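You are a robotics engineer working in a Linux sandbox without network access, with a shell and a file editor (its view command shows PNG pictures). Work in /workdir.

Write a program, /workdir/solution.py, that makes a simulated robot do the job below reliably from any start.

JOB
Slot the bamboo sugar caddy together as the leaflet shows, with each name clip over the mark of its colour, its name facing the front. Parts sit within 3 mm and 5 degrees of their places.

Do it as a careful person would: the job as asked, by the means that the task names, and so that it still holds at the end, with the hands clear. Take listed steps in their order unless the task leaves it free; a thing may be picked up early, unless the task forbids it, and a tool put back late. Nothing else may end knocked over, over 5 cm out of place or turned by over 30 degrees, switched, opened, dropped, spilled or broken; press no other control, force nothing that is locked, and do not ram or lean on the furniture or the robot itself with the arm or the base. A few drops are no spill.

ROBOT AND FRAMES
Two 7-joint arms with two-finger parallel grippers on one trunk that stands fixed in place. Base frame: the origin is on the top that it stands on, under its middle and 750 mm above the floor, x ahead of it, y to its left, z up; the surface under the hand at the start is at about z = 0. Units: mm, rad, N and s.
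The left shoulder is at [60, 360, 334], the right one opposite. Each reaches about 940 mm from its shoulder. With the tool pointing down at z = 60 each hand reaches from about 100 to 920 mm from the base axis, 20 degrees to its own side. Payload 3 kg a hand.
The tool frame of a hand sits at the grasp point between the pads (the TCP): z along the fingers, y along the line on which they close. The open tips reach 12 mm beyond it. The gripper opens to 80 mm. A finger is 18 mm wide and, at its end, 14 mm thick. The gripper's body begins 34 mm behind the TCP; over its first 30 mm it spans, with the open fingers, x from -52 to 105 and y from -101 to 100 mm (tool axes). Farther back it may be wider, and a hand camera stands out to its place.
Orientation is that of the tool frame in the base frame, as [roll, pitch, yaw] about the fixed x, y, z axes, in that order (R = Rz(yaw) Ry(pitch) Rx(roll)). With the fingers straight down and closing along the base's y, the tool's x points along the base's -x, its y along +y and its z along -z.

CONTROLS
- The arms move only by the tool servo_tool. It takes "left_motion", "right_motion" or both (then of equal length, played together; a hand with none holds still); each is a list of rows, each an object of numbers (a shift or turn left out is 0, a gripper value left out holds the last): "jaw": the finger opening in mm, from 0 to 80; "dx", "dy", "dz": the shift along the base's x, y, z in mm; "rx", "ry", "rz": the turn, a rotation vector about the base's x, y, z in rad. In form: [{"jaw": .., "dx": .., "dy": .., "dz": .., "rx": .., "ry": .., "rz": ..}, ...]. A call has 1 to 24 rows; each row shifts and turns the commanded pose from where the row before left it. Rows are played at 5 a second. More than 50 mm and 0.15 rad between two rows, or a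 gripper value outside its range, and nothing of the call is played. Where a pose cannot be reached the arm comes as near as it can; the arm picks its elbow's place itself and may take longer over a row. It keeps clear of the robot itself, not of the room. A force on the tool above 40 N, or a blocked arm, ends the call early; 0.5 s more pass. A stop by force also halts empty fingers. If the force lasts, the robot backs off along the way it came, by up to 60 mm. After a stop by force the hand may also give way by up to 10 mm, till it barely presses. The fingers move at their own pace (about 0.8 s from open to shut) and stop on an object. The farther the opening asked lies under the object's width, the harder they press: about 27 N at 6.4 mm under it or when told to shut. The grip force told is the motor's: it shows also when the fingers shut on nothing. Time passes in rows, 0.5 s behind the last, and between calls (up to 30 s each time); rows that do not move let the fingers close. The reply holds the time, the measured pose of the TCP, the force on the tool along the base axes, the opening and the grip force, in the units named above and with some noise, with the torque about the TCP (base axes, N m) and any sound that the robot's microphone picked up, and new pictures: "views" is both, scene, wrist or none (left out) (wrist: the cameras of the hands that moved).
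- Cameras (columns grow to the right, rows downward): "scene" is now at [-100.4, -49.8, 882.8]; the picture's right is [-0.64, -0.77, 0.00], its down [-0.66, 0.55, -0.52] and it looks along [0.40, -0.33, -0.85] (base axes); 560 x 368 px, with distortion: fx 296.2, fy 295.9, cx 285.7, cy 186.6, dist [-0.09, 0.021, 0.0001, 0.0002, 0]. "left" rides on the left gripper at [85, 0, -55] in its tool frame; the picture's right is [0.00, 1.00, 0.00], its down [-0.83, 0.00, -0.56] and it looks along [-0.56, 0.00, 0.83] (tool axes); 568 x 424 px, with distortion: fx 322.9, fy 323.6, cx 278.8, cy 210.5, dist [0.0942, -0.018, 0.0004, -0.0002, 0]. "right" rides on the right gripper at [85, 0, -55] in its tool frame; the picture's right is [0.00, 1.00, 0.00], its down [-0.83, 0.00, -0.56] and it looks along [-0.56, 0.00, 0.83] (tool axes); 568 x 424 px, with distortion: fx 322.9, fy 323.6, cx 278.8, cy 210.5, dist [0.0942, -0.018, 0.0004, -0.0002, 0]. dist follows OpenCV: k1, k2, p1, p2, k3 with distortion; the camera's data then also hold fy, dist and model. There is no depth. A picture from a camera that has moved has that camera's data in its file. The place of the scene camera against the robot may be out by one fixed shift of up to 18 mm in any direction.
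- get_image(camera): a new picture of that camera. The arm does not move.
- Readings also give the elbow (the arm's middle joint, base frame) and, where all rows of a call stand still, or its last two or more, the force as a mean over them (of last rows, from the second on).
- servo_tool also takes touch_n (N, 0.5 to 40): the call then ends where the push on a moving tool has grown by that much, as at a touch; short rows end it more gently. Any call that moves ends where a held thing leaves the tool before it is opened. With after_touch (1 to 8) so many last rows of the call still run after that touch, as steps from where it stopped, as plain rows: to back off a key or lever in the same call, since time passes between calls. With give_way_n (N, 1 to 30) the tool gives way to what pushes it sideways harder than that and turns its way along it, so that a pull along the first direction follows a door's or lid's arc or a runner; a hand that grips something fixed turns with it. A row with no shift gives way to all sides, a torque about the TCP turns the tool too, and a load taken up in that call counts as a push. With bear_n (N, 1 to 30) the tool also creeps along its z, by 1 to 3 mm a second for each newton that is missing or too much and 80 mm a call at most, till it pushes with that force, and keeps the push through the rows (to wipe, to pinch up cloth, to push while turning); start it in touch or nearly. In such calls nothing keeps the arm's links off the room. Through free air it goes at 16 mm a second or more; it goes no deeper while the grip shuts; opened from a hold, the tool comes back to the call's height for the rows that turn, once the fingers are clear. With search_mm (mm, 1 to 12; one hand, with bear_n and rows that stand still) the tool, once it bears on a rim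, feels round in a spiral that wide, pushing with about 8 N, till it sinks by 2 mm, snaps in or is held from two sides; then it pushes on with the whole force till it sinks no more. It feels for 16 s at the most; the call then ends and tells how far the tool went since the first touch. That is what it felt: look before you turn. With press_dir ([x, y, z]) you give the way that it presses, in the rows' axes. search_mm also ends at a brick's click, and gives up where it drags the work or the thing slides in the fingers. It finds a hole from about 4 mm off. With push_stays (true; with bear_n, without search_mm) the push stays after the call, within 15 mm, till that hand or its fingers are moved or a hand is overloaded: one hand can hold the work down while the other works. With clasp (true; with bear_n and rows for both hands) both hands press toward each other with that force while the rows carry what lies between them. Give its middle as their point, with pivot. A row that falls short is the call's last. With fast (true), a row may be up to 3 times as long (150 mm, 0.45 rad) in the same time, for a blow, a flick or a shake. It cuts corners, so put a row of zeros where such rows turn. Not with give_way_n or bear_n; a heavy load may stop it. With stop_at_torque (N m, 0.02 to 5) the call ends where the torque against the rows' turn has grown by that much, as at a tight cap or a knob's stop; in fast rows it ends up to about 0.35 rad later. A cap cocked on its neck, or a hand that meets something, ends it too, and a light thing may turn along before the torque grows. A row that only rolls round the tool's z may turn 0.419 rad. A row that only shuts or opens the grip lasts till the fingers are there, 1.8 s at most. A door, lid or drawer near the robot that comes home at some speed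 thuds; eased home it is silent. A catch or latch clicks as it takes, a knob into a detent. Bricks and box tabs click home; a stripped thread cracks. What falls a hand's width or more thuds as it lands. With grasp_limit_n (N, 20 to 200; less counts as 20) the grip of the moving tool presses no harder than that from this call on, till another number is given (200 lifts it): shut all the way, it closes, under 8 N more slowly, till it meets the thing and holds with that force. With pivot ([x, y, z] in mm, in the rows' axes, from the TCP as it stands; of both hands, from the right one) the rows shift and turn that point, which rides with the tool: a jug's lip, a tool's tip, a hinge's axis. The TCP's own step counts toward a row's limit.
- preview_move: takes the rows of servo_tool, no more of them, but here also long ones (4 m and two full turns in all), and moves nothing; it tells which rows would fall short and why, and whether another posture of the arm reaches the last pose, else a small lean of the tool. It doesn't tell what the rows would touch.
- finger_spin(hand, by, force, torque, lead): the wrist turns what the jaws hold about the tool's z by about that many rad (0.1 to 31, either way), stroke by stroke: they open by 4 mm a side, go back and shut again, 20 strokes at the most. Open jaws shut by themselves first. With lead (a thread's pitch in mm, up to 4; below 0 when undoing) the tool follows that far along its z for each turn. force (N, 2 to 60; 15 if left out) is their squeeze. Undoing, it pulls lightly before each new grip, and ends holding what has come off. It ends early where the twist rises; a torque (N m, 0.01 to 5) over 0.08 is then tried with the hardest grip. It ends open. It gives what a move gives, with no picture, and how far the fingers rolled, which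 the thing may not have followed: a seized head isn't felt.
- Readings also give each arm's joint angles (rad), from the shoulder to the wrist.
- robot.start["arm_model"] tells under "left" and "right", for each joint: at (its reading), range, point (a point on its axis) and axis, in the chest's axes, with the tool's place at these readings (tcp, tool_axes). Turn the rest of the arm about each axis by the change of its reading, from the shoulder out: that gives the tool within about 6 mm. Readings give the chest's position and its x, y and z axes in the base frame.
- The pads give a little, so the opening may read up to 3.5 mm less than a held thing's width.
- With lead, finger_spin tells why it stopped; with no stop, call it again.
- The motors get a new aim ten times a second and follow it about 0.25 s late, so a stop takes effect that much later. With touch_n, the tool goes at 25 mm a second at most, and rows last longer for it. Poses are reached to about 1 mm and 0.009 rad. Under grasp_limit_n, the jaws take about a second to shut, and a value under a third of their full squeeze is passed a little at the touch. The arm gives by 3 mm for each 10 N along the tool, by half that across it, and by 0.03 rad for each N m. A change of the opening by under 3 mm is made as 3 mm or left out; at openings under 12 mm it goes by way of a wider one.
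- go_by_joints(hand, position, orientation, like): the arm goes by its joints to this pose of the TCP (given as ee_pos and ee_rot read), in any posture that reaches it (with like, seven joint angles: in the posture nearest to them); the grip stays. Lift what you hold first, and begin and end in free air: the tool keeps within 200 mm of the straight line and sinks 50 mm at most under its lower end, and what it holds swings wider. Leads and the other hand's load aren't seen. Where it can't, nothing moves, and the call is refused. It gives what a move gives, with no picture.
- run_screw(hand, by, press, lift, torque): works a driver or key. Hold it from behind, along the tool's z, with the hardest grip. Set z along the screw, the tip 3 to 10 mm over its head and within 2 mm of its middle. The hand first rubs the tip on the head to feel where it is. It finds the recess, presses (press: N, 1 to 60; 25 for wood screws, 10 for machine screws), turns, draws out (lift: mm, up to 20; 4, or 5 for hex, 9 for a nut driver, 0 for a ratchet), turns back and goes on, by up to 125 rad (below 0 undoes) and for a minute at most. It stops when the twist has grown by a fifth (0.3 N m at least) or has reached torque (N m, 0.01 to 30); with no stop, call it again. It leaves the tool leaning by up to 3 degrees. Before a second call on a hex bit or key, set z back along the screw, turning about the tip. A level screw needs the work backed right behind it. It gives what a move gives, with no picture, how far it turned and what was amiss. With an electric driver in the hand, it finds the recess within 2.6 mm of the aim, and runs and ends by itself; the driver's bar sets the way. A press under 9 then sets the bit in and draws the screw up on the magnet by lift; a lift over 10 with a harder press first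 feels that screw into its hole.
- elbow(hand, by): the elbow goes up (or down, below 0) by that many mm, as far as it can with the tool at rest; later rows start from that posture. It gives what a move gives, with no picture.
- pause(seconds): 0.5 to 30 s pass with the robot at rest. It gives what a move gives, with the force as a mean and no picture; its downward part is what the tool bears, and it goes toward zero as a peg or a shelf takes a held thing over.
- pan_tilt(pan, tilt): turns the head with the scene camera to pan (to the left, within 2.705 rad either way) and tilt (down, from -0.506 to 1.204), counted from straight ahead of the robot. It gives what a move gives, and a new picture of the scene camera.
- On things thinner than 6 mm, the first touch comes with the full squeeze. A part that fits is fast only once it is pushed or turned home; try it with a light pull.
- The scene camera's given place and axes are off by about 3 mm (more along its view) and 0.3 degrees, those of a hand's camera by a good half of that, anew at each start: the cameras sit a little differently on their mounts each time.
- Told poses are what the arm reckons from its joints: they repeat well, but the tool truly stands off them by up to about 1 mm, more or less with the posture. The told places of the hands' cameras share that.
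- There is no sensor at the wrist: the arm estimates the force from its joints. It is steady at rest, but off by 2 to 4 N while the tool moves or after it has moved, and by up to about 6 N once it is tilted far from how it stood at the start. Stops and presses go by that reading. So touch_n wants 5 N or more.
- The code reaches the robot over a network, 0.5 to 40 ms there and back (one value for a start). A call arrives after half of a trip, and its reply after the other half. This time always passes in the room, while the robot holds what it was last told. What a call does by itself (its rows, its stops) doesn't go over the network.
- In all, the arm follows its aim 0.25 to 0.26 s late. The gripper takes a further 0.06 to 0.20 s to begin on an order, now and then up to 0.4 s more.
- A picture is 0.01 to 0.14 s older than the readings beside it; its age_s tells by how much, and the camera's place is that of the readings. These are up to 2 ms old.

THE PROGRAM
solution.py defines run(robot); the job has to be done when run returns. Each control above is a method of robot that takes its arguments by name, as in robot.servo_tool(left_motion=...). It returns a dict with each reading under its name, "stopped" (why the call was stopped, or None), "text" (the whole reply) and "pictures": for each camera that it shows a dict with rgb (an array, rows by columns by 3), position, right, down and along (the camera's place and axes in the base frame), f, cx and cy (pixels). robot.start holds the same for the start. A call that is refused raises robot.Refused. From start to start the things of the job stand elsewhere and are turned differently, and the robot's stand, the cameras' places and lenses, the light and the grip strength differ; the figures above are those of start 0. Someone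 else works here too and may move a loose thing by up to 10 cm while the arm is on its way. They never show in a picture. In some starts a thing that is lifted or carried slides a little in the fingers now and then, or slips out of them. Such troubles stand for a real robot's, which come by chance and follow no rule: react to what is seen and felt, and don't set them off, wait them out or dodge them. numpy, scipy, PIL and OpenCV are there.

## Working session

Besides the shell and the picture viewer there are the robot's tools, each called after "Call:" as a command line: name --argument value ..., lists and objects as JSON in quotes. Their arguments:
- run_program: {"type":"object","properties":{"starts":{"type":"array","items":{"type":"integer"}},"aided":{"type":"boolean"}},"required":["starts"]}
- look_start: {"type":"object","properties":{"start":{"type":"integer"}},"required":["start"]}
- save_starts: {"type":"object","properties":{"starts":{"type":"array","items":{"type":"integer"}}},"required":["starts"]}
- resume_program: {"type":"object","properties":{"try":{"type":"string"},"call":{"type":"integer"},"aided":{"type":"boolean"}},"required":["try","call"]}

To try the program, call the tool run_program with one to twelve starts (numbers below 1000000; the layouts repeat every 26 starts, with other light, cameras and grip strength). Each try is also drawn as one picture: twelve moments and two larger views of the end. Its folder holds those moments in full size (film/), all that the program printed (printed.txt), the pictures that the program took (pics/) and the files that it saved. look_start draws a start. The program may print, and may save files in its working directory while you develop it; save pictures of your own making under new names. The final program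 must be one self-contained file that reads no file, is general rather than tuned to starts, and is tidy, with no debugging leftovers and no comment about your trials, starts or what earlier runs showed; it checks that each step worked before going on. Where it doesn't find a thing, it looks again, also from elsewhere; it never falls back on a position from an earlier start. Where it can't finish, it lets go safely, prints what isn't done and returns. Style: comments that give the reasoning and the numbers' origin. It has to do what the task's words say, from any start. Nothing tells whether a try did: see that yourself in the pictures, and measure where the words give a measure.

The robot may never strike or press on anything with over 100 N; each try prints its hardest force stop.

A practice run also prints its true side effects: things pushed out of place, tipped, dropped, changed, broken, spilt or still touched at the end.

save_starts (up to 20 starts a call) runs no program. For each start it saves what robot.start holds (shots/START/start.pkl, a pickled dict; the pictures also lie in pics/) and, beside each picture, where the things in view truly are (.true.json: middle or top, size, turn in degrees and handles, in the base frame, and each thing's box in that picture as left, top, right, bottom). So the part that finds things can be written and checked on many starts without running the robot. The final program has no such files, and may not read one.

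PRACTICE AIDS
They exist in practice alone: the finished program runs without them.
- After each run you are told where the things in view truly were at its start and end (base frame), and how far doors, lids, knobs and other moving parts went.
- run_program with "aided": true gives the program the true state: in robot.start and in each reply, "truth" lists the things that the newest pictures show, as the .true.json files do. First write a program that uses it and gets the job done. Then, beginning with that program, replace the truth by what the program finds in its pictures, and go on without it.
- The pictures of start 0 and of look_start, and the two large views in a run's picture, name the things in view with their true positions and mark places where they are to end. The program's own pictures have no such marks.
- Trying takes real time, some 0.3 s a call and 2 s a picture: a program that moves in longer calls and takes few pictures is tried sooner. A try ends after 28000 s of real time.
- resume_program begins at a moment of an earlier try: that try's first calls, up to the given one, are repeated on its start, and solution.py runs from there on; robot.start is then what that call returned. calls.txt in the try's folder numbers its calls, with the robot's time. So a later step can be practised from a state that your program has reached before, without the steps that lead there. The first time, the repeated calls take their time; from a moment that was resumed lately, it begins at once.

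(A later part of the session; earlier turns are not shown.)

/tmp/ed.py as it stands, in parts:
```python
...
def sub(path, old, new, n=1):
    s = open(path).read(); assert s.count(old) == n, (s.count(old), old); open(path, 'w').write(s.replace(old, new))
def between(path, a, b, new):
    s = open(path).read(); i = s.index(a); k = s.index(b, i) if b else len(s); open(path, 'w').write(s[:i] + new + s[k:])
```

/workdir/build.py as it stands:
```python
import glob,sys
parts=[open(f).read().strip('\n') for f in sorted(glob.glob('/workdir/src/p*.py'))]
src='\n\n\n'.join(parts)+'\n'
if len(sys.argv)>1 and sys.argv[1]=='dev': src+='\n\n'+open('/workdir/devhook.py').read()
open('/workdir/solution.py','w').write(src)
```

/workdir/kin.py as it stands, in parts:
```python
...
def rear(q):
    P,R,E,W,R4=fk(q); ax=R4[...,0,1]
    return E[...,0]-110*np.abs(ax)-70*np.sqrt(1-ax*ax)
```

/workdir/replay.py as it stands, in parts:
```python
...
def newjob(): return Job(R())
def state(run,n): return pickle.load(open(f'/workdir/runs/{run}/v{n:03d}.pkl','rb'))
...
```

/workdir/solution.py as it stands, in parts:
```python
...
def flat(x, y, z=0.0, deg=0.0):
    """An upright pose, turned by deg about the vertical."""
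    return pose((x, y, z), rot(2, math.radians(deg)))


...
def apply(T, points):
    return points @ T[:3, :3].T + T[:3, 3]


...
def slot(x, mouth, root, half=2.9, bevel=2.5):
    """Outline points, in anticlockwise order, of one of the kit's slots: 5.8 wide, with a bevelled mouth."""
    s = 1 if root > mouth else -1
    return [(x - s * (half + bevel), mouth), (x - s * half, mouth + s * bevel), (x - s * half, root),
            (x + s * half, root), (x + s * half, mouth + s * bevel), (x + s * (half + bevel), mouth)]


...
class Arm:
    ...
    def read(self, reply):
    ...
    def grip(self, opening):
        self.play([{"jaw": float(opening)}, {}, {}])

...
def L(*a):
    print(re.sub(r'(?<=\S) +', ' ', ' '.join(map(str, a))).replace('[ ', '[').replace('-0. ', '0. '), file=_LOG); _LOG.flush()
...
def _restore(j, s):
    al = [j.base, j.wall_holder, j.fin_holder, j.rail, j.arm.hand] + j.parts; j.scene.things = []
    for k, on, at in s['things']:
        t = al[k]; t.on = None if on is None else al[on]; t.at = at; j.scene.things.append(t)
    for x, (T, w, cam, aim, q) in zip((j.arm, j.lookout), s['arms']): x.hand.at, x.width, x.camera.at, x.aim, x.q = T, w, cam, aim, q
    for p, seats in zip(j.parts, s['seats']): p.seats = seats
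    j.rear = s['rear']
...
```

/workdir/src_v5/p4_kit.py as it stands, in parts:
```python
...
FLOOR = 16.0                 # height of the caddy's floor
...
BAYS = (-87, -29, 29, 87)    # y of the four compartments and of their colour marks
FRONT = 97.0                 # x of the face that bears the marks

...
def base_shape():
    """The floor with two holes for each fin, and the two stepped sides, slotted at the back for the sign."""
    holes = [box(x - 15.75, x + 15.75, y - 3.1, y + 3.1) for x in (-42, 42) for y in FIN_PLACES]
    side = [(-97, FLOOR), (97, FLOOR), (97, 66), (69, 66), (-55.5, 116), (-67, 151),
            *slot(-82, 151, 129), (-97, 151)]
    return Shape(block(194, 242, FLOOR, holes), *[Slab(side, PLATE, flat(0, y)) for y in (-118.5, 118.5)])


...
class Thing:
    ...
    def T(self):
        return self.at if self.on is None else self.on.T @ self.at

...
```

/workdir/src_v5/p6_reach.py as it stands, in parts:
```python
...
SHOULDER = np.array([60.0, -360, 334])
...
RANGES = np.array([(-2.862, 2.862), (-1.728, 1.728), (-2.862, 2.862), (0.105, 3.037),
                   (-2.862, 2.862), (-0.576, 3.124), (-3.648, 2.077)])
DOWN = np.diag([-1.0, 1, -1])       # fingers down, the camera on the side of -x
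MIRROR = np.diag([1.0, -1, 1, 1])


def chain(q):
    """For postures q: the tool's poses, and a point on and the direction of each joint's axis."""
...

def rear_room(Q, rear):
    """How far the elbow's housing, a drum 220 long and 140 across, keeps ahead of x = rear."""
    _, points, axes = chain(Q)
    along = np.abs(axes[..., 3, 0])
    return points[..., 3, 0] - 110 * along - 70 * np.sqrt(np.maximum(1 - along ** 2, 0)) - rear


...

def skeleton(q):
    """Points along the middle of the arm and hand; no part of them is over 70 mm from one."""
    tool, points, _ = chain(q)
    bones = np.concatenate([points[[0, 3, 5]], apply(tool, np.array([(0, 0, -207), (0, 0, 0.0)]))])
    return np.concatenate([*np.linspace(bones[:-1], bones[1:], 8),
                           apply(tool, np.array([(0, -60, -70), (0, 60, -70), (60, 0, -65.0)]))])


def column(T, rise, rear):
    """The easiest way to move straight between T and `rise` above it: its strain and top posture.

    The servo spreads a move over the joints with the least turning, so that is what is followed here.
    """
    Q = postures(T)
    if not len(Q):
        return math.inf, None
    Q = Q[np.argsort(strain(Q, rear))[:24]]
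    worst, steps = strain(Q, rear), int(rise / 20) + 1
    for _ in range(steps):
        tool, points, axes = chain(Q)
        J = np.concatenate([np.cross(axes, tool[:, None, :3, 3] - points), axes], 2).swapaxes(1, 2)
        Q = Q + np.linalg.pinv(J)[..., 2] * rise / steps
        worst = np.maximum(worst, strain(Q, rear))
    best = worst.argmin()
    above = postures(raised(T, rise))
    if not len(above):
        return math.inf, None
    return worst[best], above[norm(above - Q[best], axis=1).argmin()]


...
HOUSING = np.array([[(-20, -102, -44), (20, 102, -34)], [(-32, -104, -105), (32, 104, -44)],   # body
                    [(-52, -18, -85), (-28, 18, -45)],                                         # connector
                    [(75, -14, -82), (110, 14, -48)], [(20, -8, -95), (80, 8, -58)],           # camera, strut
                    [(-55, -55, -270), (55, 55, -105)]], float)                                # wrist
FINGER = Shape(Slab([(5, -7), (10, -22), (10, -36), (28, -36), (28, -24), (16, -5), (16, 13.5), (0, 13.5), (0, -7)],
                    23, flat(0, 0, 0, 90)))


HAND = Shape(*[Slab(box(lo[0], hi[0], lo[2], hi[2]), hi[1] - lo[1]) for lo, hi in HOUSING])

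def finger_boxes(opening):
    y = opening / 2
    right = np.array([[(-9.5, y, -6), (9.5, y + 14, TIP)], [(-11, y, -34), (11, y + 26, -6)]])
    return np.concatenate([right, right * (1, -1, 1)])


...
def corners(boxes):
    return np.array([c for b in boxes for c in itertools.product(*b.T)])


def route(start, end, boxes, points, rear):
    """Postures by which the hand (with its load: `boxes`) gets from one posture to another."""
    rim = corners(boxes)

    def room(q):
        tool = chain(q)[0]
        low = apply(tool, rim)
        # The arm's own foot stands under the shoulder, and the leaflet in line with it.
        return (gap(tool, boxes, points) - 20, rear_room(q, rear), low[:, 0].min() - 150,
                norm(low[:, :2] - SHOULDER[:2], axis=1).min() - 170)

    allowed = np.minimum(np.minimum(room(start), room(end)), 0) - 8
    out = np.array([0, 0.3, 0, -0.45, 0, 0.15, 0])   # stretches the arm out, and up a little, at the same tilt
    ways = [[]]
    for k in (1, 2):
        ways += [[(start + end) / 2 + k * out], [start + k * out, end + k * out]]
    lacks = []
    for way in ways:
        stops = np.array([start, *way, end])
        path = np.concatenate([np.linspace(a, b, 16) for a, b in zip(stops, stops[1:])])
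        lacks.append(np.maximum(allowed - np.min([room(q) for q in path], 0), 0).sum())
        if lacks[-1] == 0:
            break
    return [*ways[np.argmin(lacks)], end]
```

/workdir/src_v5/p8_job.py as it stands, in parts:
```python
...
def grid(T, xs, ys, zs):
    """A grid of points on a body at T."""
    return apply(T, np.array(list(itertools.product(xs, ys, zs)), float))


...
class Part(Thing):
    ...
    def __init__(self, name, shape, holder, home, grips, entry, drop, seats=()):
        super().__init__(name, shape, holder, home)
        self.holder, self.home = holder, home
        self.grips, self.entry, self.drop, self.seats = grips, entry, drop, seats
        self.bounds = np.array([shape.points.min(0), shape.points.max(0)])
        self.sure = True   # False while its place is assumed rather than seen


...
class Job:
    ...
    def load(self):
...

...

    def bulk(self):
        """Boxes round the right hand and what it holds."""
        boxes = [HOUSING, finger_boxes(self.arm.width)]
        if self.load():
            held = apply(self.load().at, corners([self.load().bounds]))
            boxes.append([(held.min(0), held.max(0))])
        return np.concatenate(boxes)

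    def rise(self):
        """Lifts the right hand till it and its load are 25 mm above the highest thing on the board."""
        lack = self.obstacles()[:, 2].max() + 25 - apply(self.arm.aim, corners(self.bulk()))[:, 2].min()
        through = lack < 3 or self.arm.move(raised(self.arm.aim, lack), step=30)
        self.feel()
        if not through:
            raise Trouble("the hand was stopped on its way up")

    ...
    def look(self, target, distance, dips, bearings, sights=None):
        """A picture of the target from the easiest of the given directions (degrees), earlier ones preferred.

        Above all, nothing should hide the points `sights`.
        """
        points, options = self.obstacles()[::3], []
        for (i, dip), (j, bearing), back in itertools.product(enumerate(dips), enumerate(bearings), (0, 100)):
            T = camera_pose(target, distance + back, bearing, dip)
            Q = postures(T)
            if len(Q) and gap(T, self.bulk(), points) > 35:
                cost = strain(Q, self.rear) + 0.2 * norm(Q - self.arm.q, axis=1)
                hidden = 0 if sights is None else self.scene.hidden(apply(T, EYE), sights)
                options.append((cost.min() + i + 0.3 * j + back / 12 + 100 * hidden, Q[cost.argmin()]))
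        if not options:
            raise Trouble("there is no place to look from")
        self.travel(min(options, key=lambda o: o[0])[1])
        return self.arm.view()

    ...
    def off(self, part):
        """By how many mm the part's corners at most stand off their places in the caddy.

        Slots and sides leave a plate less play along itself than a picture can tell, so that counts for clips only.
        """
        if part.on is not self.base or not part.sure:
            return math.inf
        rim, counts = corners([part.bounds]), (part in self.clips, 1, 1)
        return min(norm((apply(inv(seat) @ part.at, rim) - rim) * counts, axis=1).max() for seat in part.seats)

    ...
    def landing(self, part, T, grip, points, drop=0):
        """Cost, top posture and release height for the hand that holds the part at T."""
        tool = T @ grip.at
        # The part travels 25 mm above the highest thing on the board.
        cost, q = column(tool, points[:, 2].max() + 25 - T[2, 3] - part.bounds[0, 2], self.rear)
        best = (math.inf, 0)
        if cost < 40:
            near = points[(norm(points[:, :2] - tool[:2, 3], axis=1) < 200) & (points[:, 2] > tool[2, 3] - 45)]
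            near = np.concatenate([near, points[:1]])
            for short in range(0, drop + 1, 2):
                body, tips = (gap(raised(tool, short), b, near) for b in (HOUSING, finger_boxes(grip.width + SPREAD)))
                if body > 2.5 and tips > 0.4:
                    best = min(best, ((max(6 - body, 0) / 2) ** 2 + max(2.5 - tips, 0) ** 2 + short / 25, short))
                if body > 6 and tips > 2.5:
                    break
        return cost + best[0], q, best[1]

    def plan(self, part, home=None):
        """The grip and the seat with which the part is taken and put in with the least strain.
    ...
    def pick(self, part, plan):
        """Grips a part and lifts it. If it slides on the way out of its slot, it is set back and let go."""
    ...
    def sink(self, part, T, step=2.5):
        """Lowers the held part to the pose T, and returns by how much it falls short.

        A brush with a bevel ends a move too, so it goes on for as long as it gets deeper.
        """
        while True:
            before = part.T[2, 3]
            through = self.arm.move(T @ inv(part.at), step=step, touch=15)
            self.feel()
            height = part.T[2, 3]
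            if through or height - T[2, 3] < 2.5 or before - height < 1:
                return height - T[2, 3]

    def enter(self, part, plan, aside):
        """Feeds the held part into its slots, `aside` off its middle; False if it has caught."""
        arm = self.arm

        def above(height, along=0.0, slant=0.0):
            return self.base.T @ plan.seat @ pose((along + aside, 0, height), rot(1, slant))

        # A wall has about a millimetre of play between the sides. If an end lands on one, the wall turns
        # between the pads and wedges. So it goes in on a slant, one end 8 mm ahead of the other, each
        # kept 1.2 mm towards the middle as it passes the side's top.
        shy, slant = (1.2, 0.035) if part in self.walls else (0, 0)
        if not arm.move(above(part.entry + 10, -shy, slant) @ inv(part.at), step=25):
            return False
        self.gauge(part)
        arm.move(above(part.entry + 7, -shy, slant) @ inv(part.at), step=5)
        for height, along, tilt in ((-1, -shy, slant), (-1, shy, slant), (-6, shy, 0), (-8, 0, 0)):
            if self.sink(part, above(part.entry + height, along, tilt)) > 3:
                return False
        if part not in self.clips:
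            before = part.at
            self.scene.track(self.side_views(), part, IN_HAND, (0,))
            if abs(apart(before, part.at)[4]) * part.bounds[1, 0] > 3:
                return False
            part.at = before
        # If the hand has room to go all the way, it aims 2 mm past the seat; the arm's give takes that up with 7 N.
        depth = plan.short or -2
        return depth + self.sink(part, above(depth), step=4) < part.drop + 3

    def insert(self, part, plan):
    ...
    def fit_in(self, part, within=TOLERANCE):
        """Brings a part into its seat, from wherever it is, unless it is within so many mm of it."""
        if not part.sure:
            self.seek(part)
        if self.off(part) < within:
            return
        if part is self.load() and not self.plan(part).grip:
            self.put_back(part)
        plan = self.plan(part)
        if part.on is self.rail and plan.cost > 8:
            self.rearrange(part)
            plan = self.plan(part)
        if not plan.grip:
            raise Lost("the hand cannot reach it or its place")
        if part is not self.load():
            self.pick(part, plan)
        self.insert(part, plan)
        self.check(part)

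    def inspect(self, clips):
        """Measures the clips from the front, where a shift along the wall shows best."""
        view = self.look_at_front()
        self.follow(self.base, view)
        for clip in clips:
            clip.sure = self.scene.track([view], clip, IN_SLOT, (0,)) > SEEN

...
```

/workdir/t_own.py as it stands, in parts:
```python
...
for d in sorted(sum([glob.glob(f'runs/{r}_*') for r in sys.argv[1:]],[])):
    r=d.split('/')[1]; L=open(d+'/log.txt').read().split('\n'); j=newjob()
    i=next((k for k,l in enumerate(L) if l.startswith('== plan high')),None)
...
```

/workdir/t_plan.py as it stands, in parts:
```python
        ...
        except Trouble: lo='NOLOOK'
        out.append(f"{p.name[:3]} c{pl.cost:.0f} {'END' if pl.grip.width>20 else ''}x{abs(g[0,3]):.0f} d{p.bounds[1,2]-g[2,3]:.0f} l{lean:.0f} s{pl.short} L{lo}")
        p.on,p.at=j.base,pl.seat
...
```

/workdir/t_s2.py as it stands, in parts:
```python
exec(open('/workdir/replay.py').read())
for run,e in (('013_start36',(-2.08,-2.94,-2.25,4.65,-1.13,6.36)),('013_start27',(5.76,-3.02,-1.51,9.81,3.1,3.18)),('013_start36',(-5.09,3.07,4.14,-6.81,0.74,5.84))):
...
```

```bash
cd /workdir; cat > /tmp/e3.py <<'E'
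import sys; sys.path.insert(0,'/tmp')
from ed import *
J='src/p8_job.py'; R='src/p6_reach.py'
between(R,'def rear_room(Q, rear):','def skeleton(q):','''def rear_room(points, axes, rear):
    """How far the elbow's housing, a drum 220 long and 140 across, keeps ahead of x = rear."""
    along = np.abs(axes[..., 3, 0])
    return points[..., 3, 0] - 110 * along - 70 * np.sqrt(np.maximum(1 - along ** 2, 0)) - rear


def own_room(tool, axes, riders):
    """How far points that ride with the tool keep off the arm's own shoulder.

    That is a drum 260 long and 114 across, its rims rounded by 20, on a column 120 across.
    """
    p = riders @ tool[..., :3, :3].swapaxes(-1, -2) + tool[..., None, :3, 3] - SHOULDER
    along = np.abs(p @ axes[..., 1, :, None])[..., 0]
    across = np.sqrt(np.maximum((p ** 2).sum(-1) - along ** 2, 0))
    drum = np.hypot(np.maximum(along - 110, 0), np.maximum(across - 37, 0)) - 20
    foot = np.hypot(norm(p[..., :2], axis=-1), np.maximum(p[..., 2], 0)) - 60
    return np.minimum(drum, foot).min(-1)


def strain(Q, rear, load=np.zeros((1, 3))):
    """Under 1 for an easy posture, about 10 for one past bearing.

    Easy: no joint near its end, the elbow up, ahead of `rear` and off the neck, the hand and its
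    load (points in the tool's axes) off the arm's own shoulder, and the arm hardly twisted.
    """
    spare = np.minimum(Q - RANGES[:, 0], RANGES[:, 1] - Q)
    tool, points, axes = chain(Q)
    elbow = points[..., 3, :]
    # The arm itself keeps its hand off the shoulder, but it does not know of the load.
    lacks = [*np.moveaxis((0.2 - spare) / 0.055, -1, 0), (15 - rear_room(points, axes, rear)) / 8,
             (65 - own_room(tool, axes, KNUCKLES)) / 8, (25 - own_room(tool, axes, load)) / 5,
             (540 - elbow[..., 2]) / 60, (230 - norm(elbow[..., :2], axis=-1)) / 30]
    return (np.maximum(lacks, 0) ** 2).sum(0) + 0.6 * (Q[..., 2] ** 2 + Q[..., 4] ** 2)


''')
sub(R,'''MIRROR = np.diag([1.0, -1, 1, 1])
''','''MIRROR = np.diag([1.0, -1, 1, 1])
KNUCKLES = np.array([(0, -65, -70), (0, 65, -70), (70, 0, -65.0)])   # balls of 45 mm radius here fill the hand
''')
sub(R,'''    return np.concatenate([*np.linspace(bones[:-1], bones[1:], 8),
                           apply(tool, np.array([(0, -60, -70), (0, 60, -70), (60, 0, -65.0)]))])''',
'''    return np.concatenate([*np.linspace(bones[:-1], bones[1:], 8), apply(tool, KNUCKLES)])''')
sub(R,'def column(T, rise, rear):','def column(T, rise, rear, load):')
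sub(R,'''    Q = Q[np.argsort(strain(Q, rear))[:24]]
    worst, steps = strain(Q, rear), int(rise / 20) + 1''','''    Q = Q[np.argsort(strain(Q, rear, load))[:24]]
    worst, steps = strain(Q, rear, load), int(rise / 20) + 1''')
sub(R,'np.maximum(worst, strain(Q, rear))','np.maximum(worst, strain(Q, rear, load))')
sub(R,'''                    23, flat(0, 0, 0, 90)))


HAND''','''                    23, flat(0, 0, 0, 90)))
HAND''')
between(R,'def route(start, end','    allowed = np.minimum','''class Bulk:
    """The hand with its fingers at that opening and with the part that it holds, if any."""

    def __init__(self, opening, part):
        self.lumps = [(np.eye(4), np.concatenate([HOUSING, finger_boxes(opening)]))]
        self.load = np.zeros((1, 3))
        if part:
            self.lumps.append((part.at, part.bounds[None]))
            self.load = apply(part.at, part.rim)
        self.corners = np.concatenate([apply(at, corners(boxes)) for at, boxes in self.lumps])

    def gap(self, T, points):
        return min(gap(T @ at, boxes, points) for at, boxes in self.lumps)


def route(start, end, bulk, obstacles, rear):
    """Postures by which the hand gets from one posture to another."""
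    def room(q):
        tool, points, axes = chain(q)
        low = apply(tool, bulk.corners)
        # The arm's own foot stands under the shoulder, and the leaflet in line with it.
        return (bulk.gap(tool, obstacles) - 20, rear_room(points, axes, rear), own_room(tool, axes, bulk.load) - 35,
                low[:, 0].min() - 150, norm(low[:, :2] - SHOULDER[:2], axis=1).min() - 170)

''')
sub(R,'''    allowed = np.minimum(np''','''    # On the way there may be 8 mm less room than is wanted, or than there is at either end.
    allowed = np.minimum(np''')
between(J,'    def bulk(self):','    def rise(self):','''    def bulk(self):
        return Bulk(self.arm.width, self.load())

''')
sub(J,'apply(self.arm.aim, corners(self.bulk()))','apply(self.arm.aim, self.bulk().corners)')
sub(J,'gap(T, self.bulk(), points) > 35','self.bulk().gap(T, points) > 35')
sub(J,'''        cost, q = column(tool, points[:, 2].max() + 25 - T[2, 3] - part.bounds[0, 2], self.rear)
''','''        rise = points[:, 2].max() + 25 - T[2, 3] - part.bounds[0, 2]
        cost, q = column(tool, rise, self.rear, apply(inv(grip.at), part.rim))
''')
sub(J,'''        self.sure = True ''','''        self.rim = part_rim(self.bounds)
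        self.sure = True ''')
sub(J,'''        self.rim = part_rim(self.bounds)
''','''        self.rim = grid(np.eye(4), np.linspace(*self.bounds[:, 0], 9), [0], self.bounds[:, 2])
''')
sub(J,'''        rim, counts = corners([part.bounds]), (part in self.clips, 1, 1)
        return min(norm((apply(inv(seat) @ part.at, rim) - rim) * counts, axis=1).max() for seat in part.seats)''',
'''        rim, counts = part.rim, (part in self.clips, 1, 1)
        return min(norm((apply(inv(seat) @ part.at, rim) - rim) * counts, axis=1).max() for seat in part.seats)''')
# sink and enter
sub(J,'''        A brush with a bevel ends a move too, so it goes on for as long as it gets deeper.
''','''        A brush with a bevel ends a move too, so it goes on for as long as it gets deeper by more than
        the arm gives.
''')
sub(J,'before - height < 1:','before - height < 2.5:')
sub(J,'''        shy, slant = (1.2, 0.035) if part in self.walls else (0, 0)
''','''        shy, slant = (1.2, 0.035) if part in self.walls else (0, 0)
        # The high wall stands in line with the sign's slots, so its ends meet the sides at their roots.
        gate = SIGN_ROOT - FLOOR if part is self.walls[0] else part.entry
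''')
sub(J,'self.sink(part, above(part.entry + height, along, tilt))','self.sink(part, above(gate + height, along, tilt))')
sub('src/p4_kit.py','''FRONT = 97.0 ''','''SIGN_ROOT = 129.0            # height of the roots of the sign's slots in the sides
FRONT = 97.0 ''')
sub('src/p4_kit.py','slot(-82, 151, 129)','slot(-82, 151, SIGN_ROOT)')
# failed picks
sub(J,'''        if part is not self.load():
            self.pick(part, plan)
''','''        if part is not self.load():
            try:
                self.pick(part, plan)
            except Moved:
                raise
            except Trouble:
                # It may now sit askew on an end of its slot, so it is measured anew, and other grips get a chance.
                part.sure = False
                part.grips = [g._replace(fuss=g.fuss + 2) if g is plan.grip else g for g in part.grips]
                raise
''')
E
python3 /tmp/e3.py; python3 build.py; awk 'length>120' solution.py
cat > t_plan2.py <<'E'
import sys,glob,pickle,time
srcdir=sys.argv[1]
t=open('/workdir/replay.py').read().replace('/workdir/src/','/workdir/'+srcdir+'/'); exec(t)
done=set()
for d in sorted(glob.glob('runs/02[13]_*')+glob.glob('runs/018_*'),reverse=True):
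    r=d.split('/')[1]; lay=int(r.split('start')[1])%26
    if lay in done: continue
    done.add(lay); j=newjob(); L=open(d+'/log.txt').read().split('\n')
    k=next(i for i,l in enumerate(L) if l.startswith('== plan')); n=int(next(l for l in L[k:] if l.startswith(' view')).split()[1])
    _restore(j,state(r,n)); out=[]
    for p in j.parts[:7]:
        pl=j.plan(p)
        if not pl.grip: out.append('NONE'); p.on,p.at=j.base,p.seats[0]; continue
        g=pl.grip.at
        out.append(f"{pl.cost:.0f}"+(f"(x{abs(g[0,3]):.0f} d{p.bounds[1,2]-g[2,3]:.0f} l{math.degrees(math.asin(g[2,0])):.0f})" if pl.cost>8 else ''))
        p.on,p.at=j.base,pl.seat
    print(lay,' '.join(out),flush=True)
E
(python3 t_plan2.py src_v5 | sort -n > /tmp/old.txt &  python3 t_plan2.py src | sort -n > /tmp/new.txt; wait); paste -d'|' /tmp/old.txt /tmp/new.txt
```

```text
0 3 3 2 12(x29 d3 l32) 7 2 8|0 3 3 2 13(x29 d3 l32) 7 2 8
1 2 2 1 11(x29 d3 l32) 5 1 9(x30 d10 l24)|1 2 2 1 11(x29 d3 l32) 5 1 9(x30 d10 l24)
2 2 0 0 6 3 1 3|2 2 0 0 6 3 1 3
3 3 2 2 21(x43 d3 l32) 10(x29 d8 l24) 2 20(x30 d3 l32)|3 3 2 2 21(x43 d3 l32) 10(x29 d8 l24) 2 20(x60 d3 l32)
4 1 1 0 7 3 1 6|4 1 1 0 7 3 1 6
5 1 1 0 7 3 1 6|5 1 1 0 7 3 1 6
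6 2 1 1 8(x29 d8 l24) 4 1 7|6 2 1 1 8(x29 d8 l24) 4 1 7
7 2 1 0 8(x29 d8 l24) 4 1 5|7 2 1 0 8(x29 d8 l24) 4 1 5
8 1 1 0 6 2 1 5|8 1 1 0 6 2 1 5
9 2 1 1 9(x29 d8 l24) 4 1 8|9 2 1 1 9(x29 d8 l24) 4 1 8
10 3 2 1 11(x29 d3 l32) 6 2 11(x30 d3 l32)|10 3 2 1 11(x29 d3 l32) 6 2 11(x30 d3 l32)
11 2 5 9(x0 d33 l40) 3 3 2 2|11 2 5 11(x0 d33 l40) 3 3 2 2
12 1 1 0 7 3 1 6|12 1 1 0 7 3 1 6
13 3 2 1 12(x29 d3 l32) 6 2 7|13 3 2 1 12(x29 d3 l32) 6 2 7
14 0 0 0 5 2 1 2|14 0 0 0 5 2 1 2
15 3 3 2 22(x72 d8 l32) 11(x29 d8 l24) 3 21(x60 d3 l32)|15 3 3 2 22(x72 d8 l32) 11(x29 d8 l24) 3 21(x60 d3 l32)
16 1 0 0 7 2 1 5|16 1 0 0 7 2 1 5
17 1 0 0 5 2 1 4|17 1 0 0 5 2 1 4
18 2 2 1 10(x29 d8 l24) 4 1 7|18 2 2 1 10(x29 d8 l24) 4 1 7
19 0 2 4 3 2 1 1|19 0 2 4 3 2 1 1
20 2 2 1 16(x29 d3 l32) 6 1 15(x30 d3 l32)|20 2 2 1 16(x29 d3 l32) 6 1 15(x30 d3 l32)
21 3 2 2 14(x29 d3 l32) 7 2 13(x30 d3 l32)|21 3 2 2 14(x29 d3 l32) 7 2 13(x30 d3 l32)
22 2 2 2 16(x29 d3 l32) 7 2 15(x30 d3 l32)|22 2 2 2 16(x29 d3 l32) 7 2 15(x30 d3 l32)
23 1 1 0 7 2 1 5|23 1 1 0 7 2 1 5
24 2 2 2 19(x29 d3 l32) 9(x29 d8 l24) 2 18(x30 d3 l32)|24 2 2 2 19(x29 d3 l32) 9(x29 d8 l24) 2 18(x30 d3 l32)
25 2 2 1 15(x29 d3 l32) 7 1 14(x30 d3 l32)|25 2 2 1 15(x29 d3 l32) 7 1 14(x30 d3 l32)
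```

```bash
cd /workdir; sed -i 's/return (bulk.gap(tool, obstacles) - 20,/return (bulk.gap(tool, obstacles) - 28,/' src/p6_reach.py; python3 build.py dev
```

```text
(no output)
```

Call:
run_program --starts '[76,65,52,63,73,78,81,93]'

```text
start 76: the program ran to its end; ended at 667 s after 402 calls; force stops 0; side effects: none; picture: runs/024_start76/film.png
truly, at the start (base frame, mm): caddy base middle [318.0, -420.0, 84.0], turned 90.0 degrees; stepped fin middle [328.0, -755.0, 71.0], turned -180.0 degrees; stepped fin middle [328.0, -690.0, 71.0], turned -180.0 degrees; stepped fin middle [328.0, -625.0, 71.0], turned -180.0 degrees; low cross wall middle [462.0, -130.0, 38.0], turned 90.0 degrees; middle cross wall middle [312.0, -130.0, 51.0], turned 90.0 degrees; high cross wall middle [232.0, -130.0, 63.0], turned 90.0 degrees; header sign middle [392.0, -130.0, 40.0], turned 90.0 degrees; name clip middle [483.0, -405.0, 39.0], turned 90.0 degrees; name clip middle [483.0, -545.0, 39.0], turned 90.0 degrees; name clip middle [482.0, -335.0, 39.0], turned 90.0 degrees; name clip middle [483.0, -475.0, 39.0], turned 90.0 degrees; clip rail middle [483.0, -440.0, 28.0], turned 90.0 degrees; long grey board middle [348.0, -420.0, 4.0], turned 90.0 degrees; fin holder middle [328.0, -690.0, 17.0], turned 90.0 degrees; wall holder middle [347.0, -130.0, 17.0], turned 90.0 degrees
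truly, at the end (base frame, mm): caddy base middle [318.0, -420.0, 84.0], turned 90.0 degrees; stepped fin middle [318.0, -478.0, 69.0], turned -180.0 degrees; stepped fin middle [318.0, -420.0, 69.0], turned -180.0 degrees; stepped fin middle [318.0, -362.0, 69.0], turned -180.0 degrees; low cross wall middle [400.0, -420.0, 49.0], turned 90.0 degrees; middle cross wall middle [318.0, -420.0, 62.0], turned -90.0 degrees; high cross wall middle [236.0, -420.0, 74.0], turned -90.0 degrees; header sign middle [236.0, -420.0, 152.0], turned -90.0 degrees; name clip middle [401.0, -506.0, 65.0], turned 90.0 degrees; name clip middle [401.0, -449.0, 65.0], turned 90.0 degrees; name clip middle [400.0, -391.0, 65.0], turned 90.0 degrees; name clip middle [400.0, -333.0, 65.0], turned 90.0 degrees; clip rail middle [483.0, -440.0, 28.0], turned 90.0 degrees; long grey board middle [348.0, -420.0, 4.0], turned 90.0 degrees; fin holder middle [328.0, -690.0, 17.0], turned 90.0 degrees; wall holder middle [347.0, -130.0, 17.0], turned 90.0 degrees
All parts were seen in their places.
calls 402 t 667.0 cpu 132

start 65: the program ran to its end; ended at 601 s after 381 calls; force stops 0; side effects: none; picture: runs/024_start65/film.png
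truly, at the start (base frame, mm): caddy base middle [298.0, -503.0, 84.0], turned 91.0 degrees; stepped fin middle [310.0, -708.0, 71.0], turned -179.0 degrees; low cross wall middle [439.0, -211.0, 38.0], turned 91.0 degrees; middle cross wall middle [289.0, -213.0, 51.0], turned 91.0 degrees; high cross wall middle [209.0, -214.0, 63.0], turned 91.0 degrees; header sign middle [369.0, -212.0, 40.0], turned 91.0 degrees; name clip middle [462.0, -486.0, 39.0], turned 91.0 degrees; name clip middle [464.0, -626.0, 39.0], turned 91.0 degrees; name clip middle [462.0, -416.0, 39.0], turned 91.0 degrees; name clip middle [463.0, -556.0, 39.0], turned 91.0 degrees; clip rail middle [463.0, -521.0, 28.0], turned 91.0 degrees; long grey board middle [328.0, -502.0, 4.0], turned 91.0 degrees; wall holder middle [324.0, -212.0, 17.0], turned 91.0 degrees; fin holder middle [311.0, -773.0, 17.0], turned 91.0 degrees
truly, at the end (base frame, mm): caddy base middle [297.0, -503.0, 84.0], turned 91.0 degrees; stepped fin middle [298.0, -562.0, 69.0], turned -179.0 degrees; stepped fin middle [297.0, -504.0, 69.0], turned -179.0 degrees; stepped fin middle [296.0, -446.0, 69.0], turned -179.0 degrees; low cross wall middle [379.0, -502.0, 49.0], turned 91.0 degrees; middle cross wall middle [297.0, -504.0, 62.0], turned -89.0 degrees; high cross wall middle [215.0, -505.0, 74.0], turned -89.0 degrees; header sign middle [215.0, -505.0, 152.0], turned -89.0 degrees; name clip middle [380.0, -590.0, 65.0], turned 91.0 degrees; name clip middle [379.0, -531.0, 65.0], turned 91.0 degrees; name clip middle [379.0, -475.0, 65.0], turned 91.0 degrees; name clip middle [377.0, -416.0, 65.0], turned 91.0 degrees; clip rail middle [462.0, -521.0, 28.0], turned 91.0 degrees; long grey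 board middle [328.0, -502.0, 4.0], turned 91.0 degrees; fin holder middle [311.0, -772.0, 17.0], turned 91.0 degrees; wall holder middle [324.0, -213.0, 17.0], turned 91.0 degrees
All parts were seen in their places.
calls 381 t 601.2 cpu 112

start 52: the program ran to its end; ended at 625 s after 386 calls; force stops 0; side effects: none; picture: runs/024_start52/film.png
truly, at the start (base frame, mm): caddy base middle [276.0, -513.0, 84.0], turned 88.0 degrees; stepped fin middle [276.0, -848.0, 71.0], turned 178.0 degrees; stepped fin middle [278.0, -784.0, 71.0], turned 178.0 degrees; stepped fin middle [280.0, -719.0, 71.0], turned 178.0 degrees; low cross wall middle [430.0, -228.0, 38.0], turned 88.0 degrees; middle cross wall middle [280.0, -223.0, 51.0], turned 88.0 degrees; high cross wall middle [200.0, -221.0, 63.0], turned 88.0 degrees; header sign middle [360.0, -226.0, 40.0], turned 88.0 degrees; name clip middle [442.0, -503.0, 39.0], turned 88.0 degrees; name clip middle [437.0, -643.0, 39.0], turned 88.0 degrees; name clip middle [444.0, -433.0, 39.0], turned 88.0 degrees; name clip middle [440.0, -573.0, 39.0], turned 88.0 degrees; clip rail middle [441.0, -538.0, 28.0], turned 88.0 degrees; long grey board middle [306.0, -514.0, 4.0], turned 88.0 degrees; wall holder middle [315.0, -224.0, 17.0], turned 88.0 degrees
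truly, at the end (base frame, mm): caddy base middle [276.0, -513.0, 84.0], turned 88.0 degrees; stepped fin middle [275.0, -571.0, 69.0], turned 178.0 degrees; stepped fin middle [276.0, -513.0, 69.0], turned 178.0 degrees; stepped fin middle [278.0, -455.0, 69.0], turned 178.0 degrees; low cross wall middle [358.0, -516.0, 49.0], turned 89.0 degrees; middle cross wall middle [276.0, -513.0, 62.0], turned -92.0 degrees; high cross wall middle [194.0, -511.0, 74.0], turned -92.0 degrees; header sign middle [195.0, -511.0, 152.0], turned -92.0 degrees; name clip middle [356.0, -604.0, 65.0], turned 88.0 degrees; name clip middle [357.0, -545.0, 65.0], turned 89.0 degrees; name clip middle [359.0, -487.0, 65.0], turned 89.0 degrees; name clip middle [360.0, -430.0, 65.0], turned 89.0 degrees; clip rail middle [440.0, -538.0, 28.0], turned 88.0 degrees; long grey board middle [306.0, -514.0, 4.0], turned 88.0 degrees; fin holder middle [278.0, -783.0, 17.0], turned 88.0 degrees; wall holder middle [315.0, -224.0, 17.0], turned 88.0 degrees
All parts were seen in their places.
calls 386 t 625.2 cpu 113

start 63: the program ran to its end; ended at 290 s after 171 calls; force stops 0; side effects: none; picture: runs/024_start63/film.png
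truly, at the start (base frame, mm): caddy base middle [325.0, -417.0, 84.0], turned 3.0 degrees; stepped fin middle [332.0, -728.0, 71.0], turned -180.0 degrees; stepped fin middle [332.0, -663.0, 71.0], turned -180.0 degrees; stepped fin middle [331.0, -598.0, 71.0], turned -180.0 degrees; low cross wall middle [464.0, -102.0, 38.0], turned 90.0 degrees; middle cross wall middle [314.0, -103.0, 51.0], turned 90.0 degrees; high cross wall middle [234.0, -103.0, 63.0], turned 90.0 degrees; header sign middle [394.0, -102.0, 40.0], turned 90.0 degrees; name clip middle [485.0, -377.0, 39.0], turned 90.0 degrees; name clip middle [486.0, -517.0, 39.0], turned 90.0 degrees; name clip middle [485.0, -307.0, 39.0], turned 90.0 degrees; name clip middle [486.0, -447.0, 39.0], turned 90.0 degrees; fin holder middle [332.0, -663.0, 17.0], turned 90.0 degrees; clip rail middle [486.0, -412.0, 28.0], turned 90.0 degrees; long grey board middle [350.0, -393.0, 4.0], turned 90.0 degrees; wall holder middle [349.0, -103.0, 17.0], turned 90.0 degrees
truly, at the end (base frame, mm): caddy base middle [325.0, -417.0, 84.0], turned 3.0 degrees; stepped fin middle [267.0, -420.0, 69.0], turned 94.0 degrees; stepped fin middle [325.0, -416.0, 69.0], turned 93.0 degrees; stepped fin middle [383.0, -413.0, 69.0], turned 93.0 degrees; low cross wall middle [464.0, -102.0, 38.0], turned 90.0 degrees; middle cross wall middle [346.0, -148.0, 29.0], turned 87.0 degrees; high cross wall middle [320.0, -335.0, 74.0], turned 3.0 degrees; header sign middle [394.0, -102.0, 40.0], turned 90.0 degrees; name clip middle [485.0, -377.0, 39.0], turned 90.0 degrees; name clip middle [486.0, -517.0, 39.0], turned 90.0 degrees; name clip middle [485.0, -307.0, 39.0], turned 90.0 degrees; name clip middle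 [486.0, -447.0, 39.0], turned 90.0 degrees; wall holder middle [349.0, -103.0, 17.0], turned 90.0 degrees; long grey board middle [351.0, -393.0, 4.0], turned 90.0 degrees
The job is broken off: the middle cross wall is neither in its seat nor in its holder
Not in place: middle cross wall, low cross wall, header sign, name clip, name clip, name clip, name clip.
calls 171 t 289.8 cpu 70

start 73: the program ran to its end; ended at 606 s after 379 calls; force stops 0; side effects: none; picture: runs/024_start73/film.png
truly, at the start (base frame, mm): caddy base middle [313.0, -456.0, 84.0], turned 89.0 degrees; stepped fin middle [317.0, -726.0, 71.0], turned 179.0 degrees; stepped fin middle [318.0, -661.0, 71.0], turned 179.0 degrees; low cross wall middle [465.0, -169.0, 38.0], turned 89.0 degrees; middle cross wall middle [315.0, -166.0, 51.0], turned 89.0 degrees; high cross wall middle [235.0, -164.0, 63.0], turned 89.0 degrees; header sign middle [395.0, -168.0, 40.0], turned 89.0 degrees; name clip middle [479.0, -445.0, 39.0], turned 89.0 degrees; name clip middle [475.0, -585.0, 39.0], turned 89.0 degrees; name clip middle [480.0, -375.0, 39.0], turned 89.0 degrees; name clip middle [477.0, -515.0, 39.0], turned 89.0 degrees; clip rail middle [478.0, -480.0, 28.0], turned 89.0 degrees; long grey board middle [343.0, -456.0, 4.0], turned 89.0 degrees; wall holder middle [350.0, -166.0, 17.0], turned 89.0 degrees; fin holder middle [317.0, -726.0, 17.0], turned 89.0 degrees
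truly, at the end (base frame, mm): caddy base middle [313.0, -456.0, 84.0], turned 89.0 degrees; stepped fin middle [312.0, -513.0, 69.0], turned 179.0 degrees; stepped fin middle [314.0, -456.0, 69.0], turned 179.0 degrees; stepped fin middle [315.0, -397.0, 69.0], turned 179.0 degrees; low cross wall middle [396.0, -458.0, 49.0], turned 89.0 degrees; middle cross wall middle [314.0, -456.0, 62.0], turned -91.0 degrees; high cross wall middle [231.0, -454.0, 74.0], turned -91.0 degrees; header sign middle [232.0, -454.0, 152.0], turned -91.0 degrees; name clip middle [394.0, -545.0, 65.0], turned 89.0 degrees; name clip middle [395.0, -488.0, 65.0], turned 89.0 degrees; name clip middle [396.0, -429.0, 65.0], turned 89.0 degrees; name clip middle [398.0, -371.0, 65.0], turned 89.0 degrees; clip rail middle [479.0, -480.0, 28.0], turned 88.0 degrees; long grey board middle [343.0, -456.0, 4.0], turned 89.0 degrees; fin holder middle [317.0, -726.0, 17.0], turned 89.0 degrees; wall holder middle [351.0, -166.0, 17.0], turned 89.0 degrees
All parts were seen in their places.
calls 379 t 605.7 cpu 117

start 78: the program ran to its end; ended at 630 s after 384 calls; force stops 0; side effects: none; picture: runs/024_start78/film.png
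truly, at the start (base frame, mm): caddy base middle [276.0, -513.0, 84.0], turned 88.0 degrees; stepped fin middle [276.0, -848.0, 71.0], turned 178.0 degrees; stepped fin middle [278.0, -784.0, 71.0], turned 178.0 degrees; stepped fin middle [280.0, -719.0, 71.0], turned 178.0 degrees; low cross wall middle [430.0, -228.0, 38.0], turned 88.0 degrees; middle cross wall middle [280.0, -223.0, 51.0], turned 88.0 degrees; high cross wall middle [200.0, -221.0, 63.0], turned 88.0 degrees; header sign middle [360.0, -226.0, 40.0], turned 88.0 degrees; name clip middle [442.0, -503.0, 39.0], turned 88.0 degrees; name clip middle [437.0, -643.0, 39.0], turned 88.0 degrees; name clip middle [444.0, -433.0, 39.0], turned 88.0 degrees; name clip middle [440.0, -573.0, 39.0], turned 88.0 degrees; clip rail middle [441.0, -538.0, 28.0], turned 88.0 degrees; long grey board middle [306.0, -514.0, 4.0], turned 88.0 degrees; wall holder middle [315.0, -224.0, 17.0], turned 88.0 degrees
truly, at the end (base frame, mm): caddy base middle [276.0, -513.0, 84.0], turned 88.0 degrees; stepped fin middle [275.0, -572.0, 69.0], turned 178.0 degrees; stepped fin middle [277.0, -514.0, 69.0], turned 178.0 degrees; stepped fin middle [278.0, -456.0, 69.0], turned 178.0 degrees; low cross wall middle [358.0, -516.0, 49.0], turned 88.0 degrees; middle cross wall middle [277.0, -513.0, 62.0], turned -92.0 degrees; high cross wall middle [195.0, -511.0, 74.0], turned -92.0 degrees; header sign middle [195.0, -511.0, 152.0], turned -92.0 degrees; name clip middle [356.0, -603.0, 65.0], turned 88.0 degrees; name clip middle [357.0, -545.0, 65.0], turned 88.0 degrees; name clip middle [359.0, -487.0, 65.0], turned 88.0 degrees; name clip middle [361.0, -429.0, 65.0], turned 89.0 degrees; clip rail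 middle [439.0, -538.0, 28.0], turned 88.0 degrees; long grey board middle [306.0, -514.0, 4.0], turned 88.0 degrees; fin holder middle [278.0, -783.0, 17.0], turned 88.0 degrees; wall holder middle [315.0, -224.0, 17.0], turned 88.0 degrees
All parts were seen in their places.
calls 384 t 629.8 cpu 114

start 81: the program ran to its end; ended at 658 s after 398 calls; force stops 0; side effects: none; picture: runs/024_start81/film.png
truly, at the start (base frame, mm): caddy base middle [314.0, -422.0, 84.0], turned 88.0 degrees; stepped fin middle [312.0, -758.0, 71.0], turned 178.0 degrees; stepped fin middle [315.0, -693.0, 71.0], turned 178.0 degrees; stepped fin middle [317.0, -628.0, 71.0], turned 178.0 degrees; low cross wall middle [469.0, -138.0, 38.0], turned 88.0 degrees; middle cross wall middle [319.0, -132.0, 51.0], turned 88.0 degrees; high cross wall middle [239.0, -130.0, 63.0], turned 88.0 degrees; header sign middle [399.0, -135.0, 40.0], turned 88.0 degrees; name clip middle [479.0, -413.0, 39.0], turned 88.0 degrees; name clip middle [474.0, -553.0, 39.0], turned 88.0 degrees; name clip middle [482.0, -343.0, 39.0], turned 88.0 degrees; name clip middle [477.0, -483.0, 39.0], turned 88.0 degrees; long grey board middle [344.0, -423.0, 4.0], turned 88.0 degrees; clip rail middle [478.0, -448.0, 28.0], turned 88.0 degrees; fin holder middle [315.0, -693.0, 17.0], turned 88.0 degrees; wall holder middle [354.0, -134.0, 17.0], turned 88.0 degrees
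truly, at the end (base frame, mm): caddy base middle [314.0, -422.0, 84.0], turned 88.0 degrees; stepped fin middle [312.0, -480.0, 69.0], turned 178.0 degrees; stepped fin middle [314.0, -422.0, 69.0], turned 178.0 degrees; stepped fin middle [316.0, -364.0, 69.0], turned 178.0 degrees; low cross wall middle [396.0, -425.0, 49.0], turned 88.0 degrees; middle cross wall middle [314.0, -423.0, 62.0], turned -92.0 degrees; high cross wall middle [232.0, -420.0, 74.0], turned -92.0 degrees; header sign middle [232.0, -420.0, 152.0], turned -92.0 degrees; name clip middle [394.0, -512.0, 65.0], turned 88.0 degrees; name clip middle [395.0, -454.0, 65.0], turned 88.0 degrees; name clip middle [397.0, -397.0, 65.0], turned 88.0 degrees; name clip middle [399.0, -339.0, 65.0], turned 88.0 degrees; clip rail middle [480.0, -448.0, 28.0], turned 88.0 degrees; long grey board middle [344.0, -423.0, 4.0], turned 88.0 degrees; fin holder middle [315.0, -692.0, 17.0], turned 88.0 degrees; wall holder middle [354.0, -134.0, 17.0], turned 88.0 degrees
All parts were seen in their places.
calls 398 t 657.6 cpu 125

start 93: the program ran to its end; ended at 620 s after 380 calls; force stops 0; side effects: none; picture: runs/024_start93/film.png
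truly, at the start (base frame, mm): caddy base middle [310.0, -412.0, 84.0], turned 90.0 degrees; stepped fin middle [322.0, -747.0, 71.0], turned -180.0 degrees; stepped fin middle [322.0, -682.0, 71.0], turned -180.0 degrees; stepped fin middle [321.0, -617.0, 71.0], turned -180.0 degrees; low cross wall middle [453.0, -121.0, 38.0], turned 90.0 degrees; middle cross wall middle [303.0, -122.0, 51.0], turned 90.0 degrees; high cross wall middle [223.0, -123.0, 63.0], turned 90.0 degrees; header sign middle [383.0, -122.0, 40.0], turned 90.0 degrees; name clip middle [475.0, -396.0, 39.0], turned 90.0 degrees; name clip middle [476.0, -536.0, 39.0], turned 90.0 degrees; name clip middle [475.0, -326.0, 39.0], turned 90.0 degrees; name clip middle [476.0, -466.0, 39.0], turned 90.0 degrees; clip rail middle [475.0, -431.0, 28.0], turned 90.0 degrees; long grey board middle [340.0, -412.0, 4.0], turned 90.0 degrees; fin holder middle [322.0, -682.0, 17.0], turned 90.0 degrees; wall holder middle [338.0, -122.0, 17.0], turned 90.0 degrees
truly, at the end (base frame, mm): caddy base middle [310.0, -412.0, 84.0], turned 90.0 degrees; stepped fin middle [311.0, -471.0, 69.0], turned -180.0 degrees; stepped fin middle [311.0, -413.0, 69.0], turned -180.0 degrees; stepped fin middle [310.0, -354.0, 69.0], turned -180.0 degrees; low cross wall middle [392.0, -412.0, 49.0], turned -89.0 degrees; middle cross wall middle [310.0, -413.0, 62.0], turned -89.0 degrees; high cross wall middle [228.0, -413.0, 74.0], turned -90.0 degrees; header sign middle [228.0, -413.0, 152.0], turned -90.0 degrees; name clip middle [394.0, -500.0, 65.0], turned 91.0 degrees; name clip middle [393.0, -441.0, 65.0], turned 91.0 degrees; name clip middle [392.0, -383.0, 65.0], turned 91.0 degrees;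 name clip middle [392.0, -326.0, 65.0], turned 91.0 degrees; clip rail middle [475.0, -431.0, 28.0], turned 91.0 degrees; long grey board middle [340.0, -412.0, 4.0], turned 90.0 degrees; fin holder middle [322.0, -682.0, 17.0], turned 90.0 degrees; wall holder middle [338.0, -122.0, 17.0], turned 90.0 degrees
All parts were seen in their places.
calls 380 t 619.9 cpu 123
```

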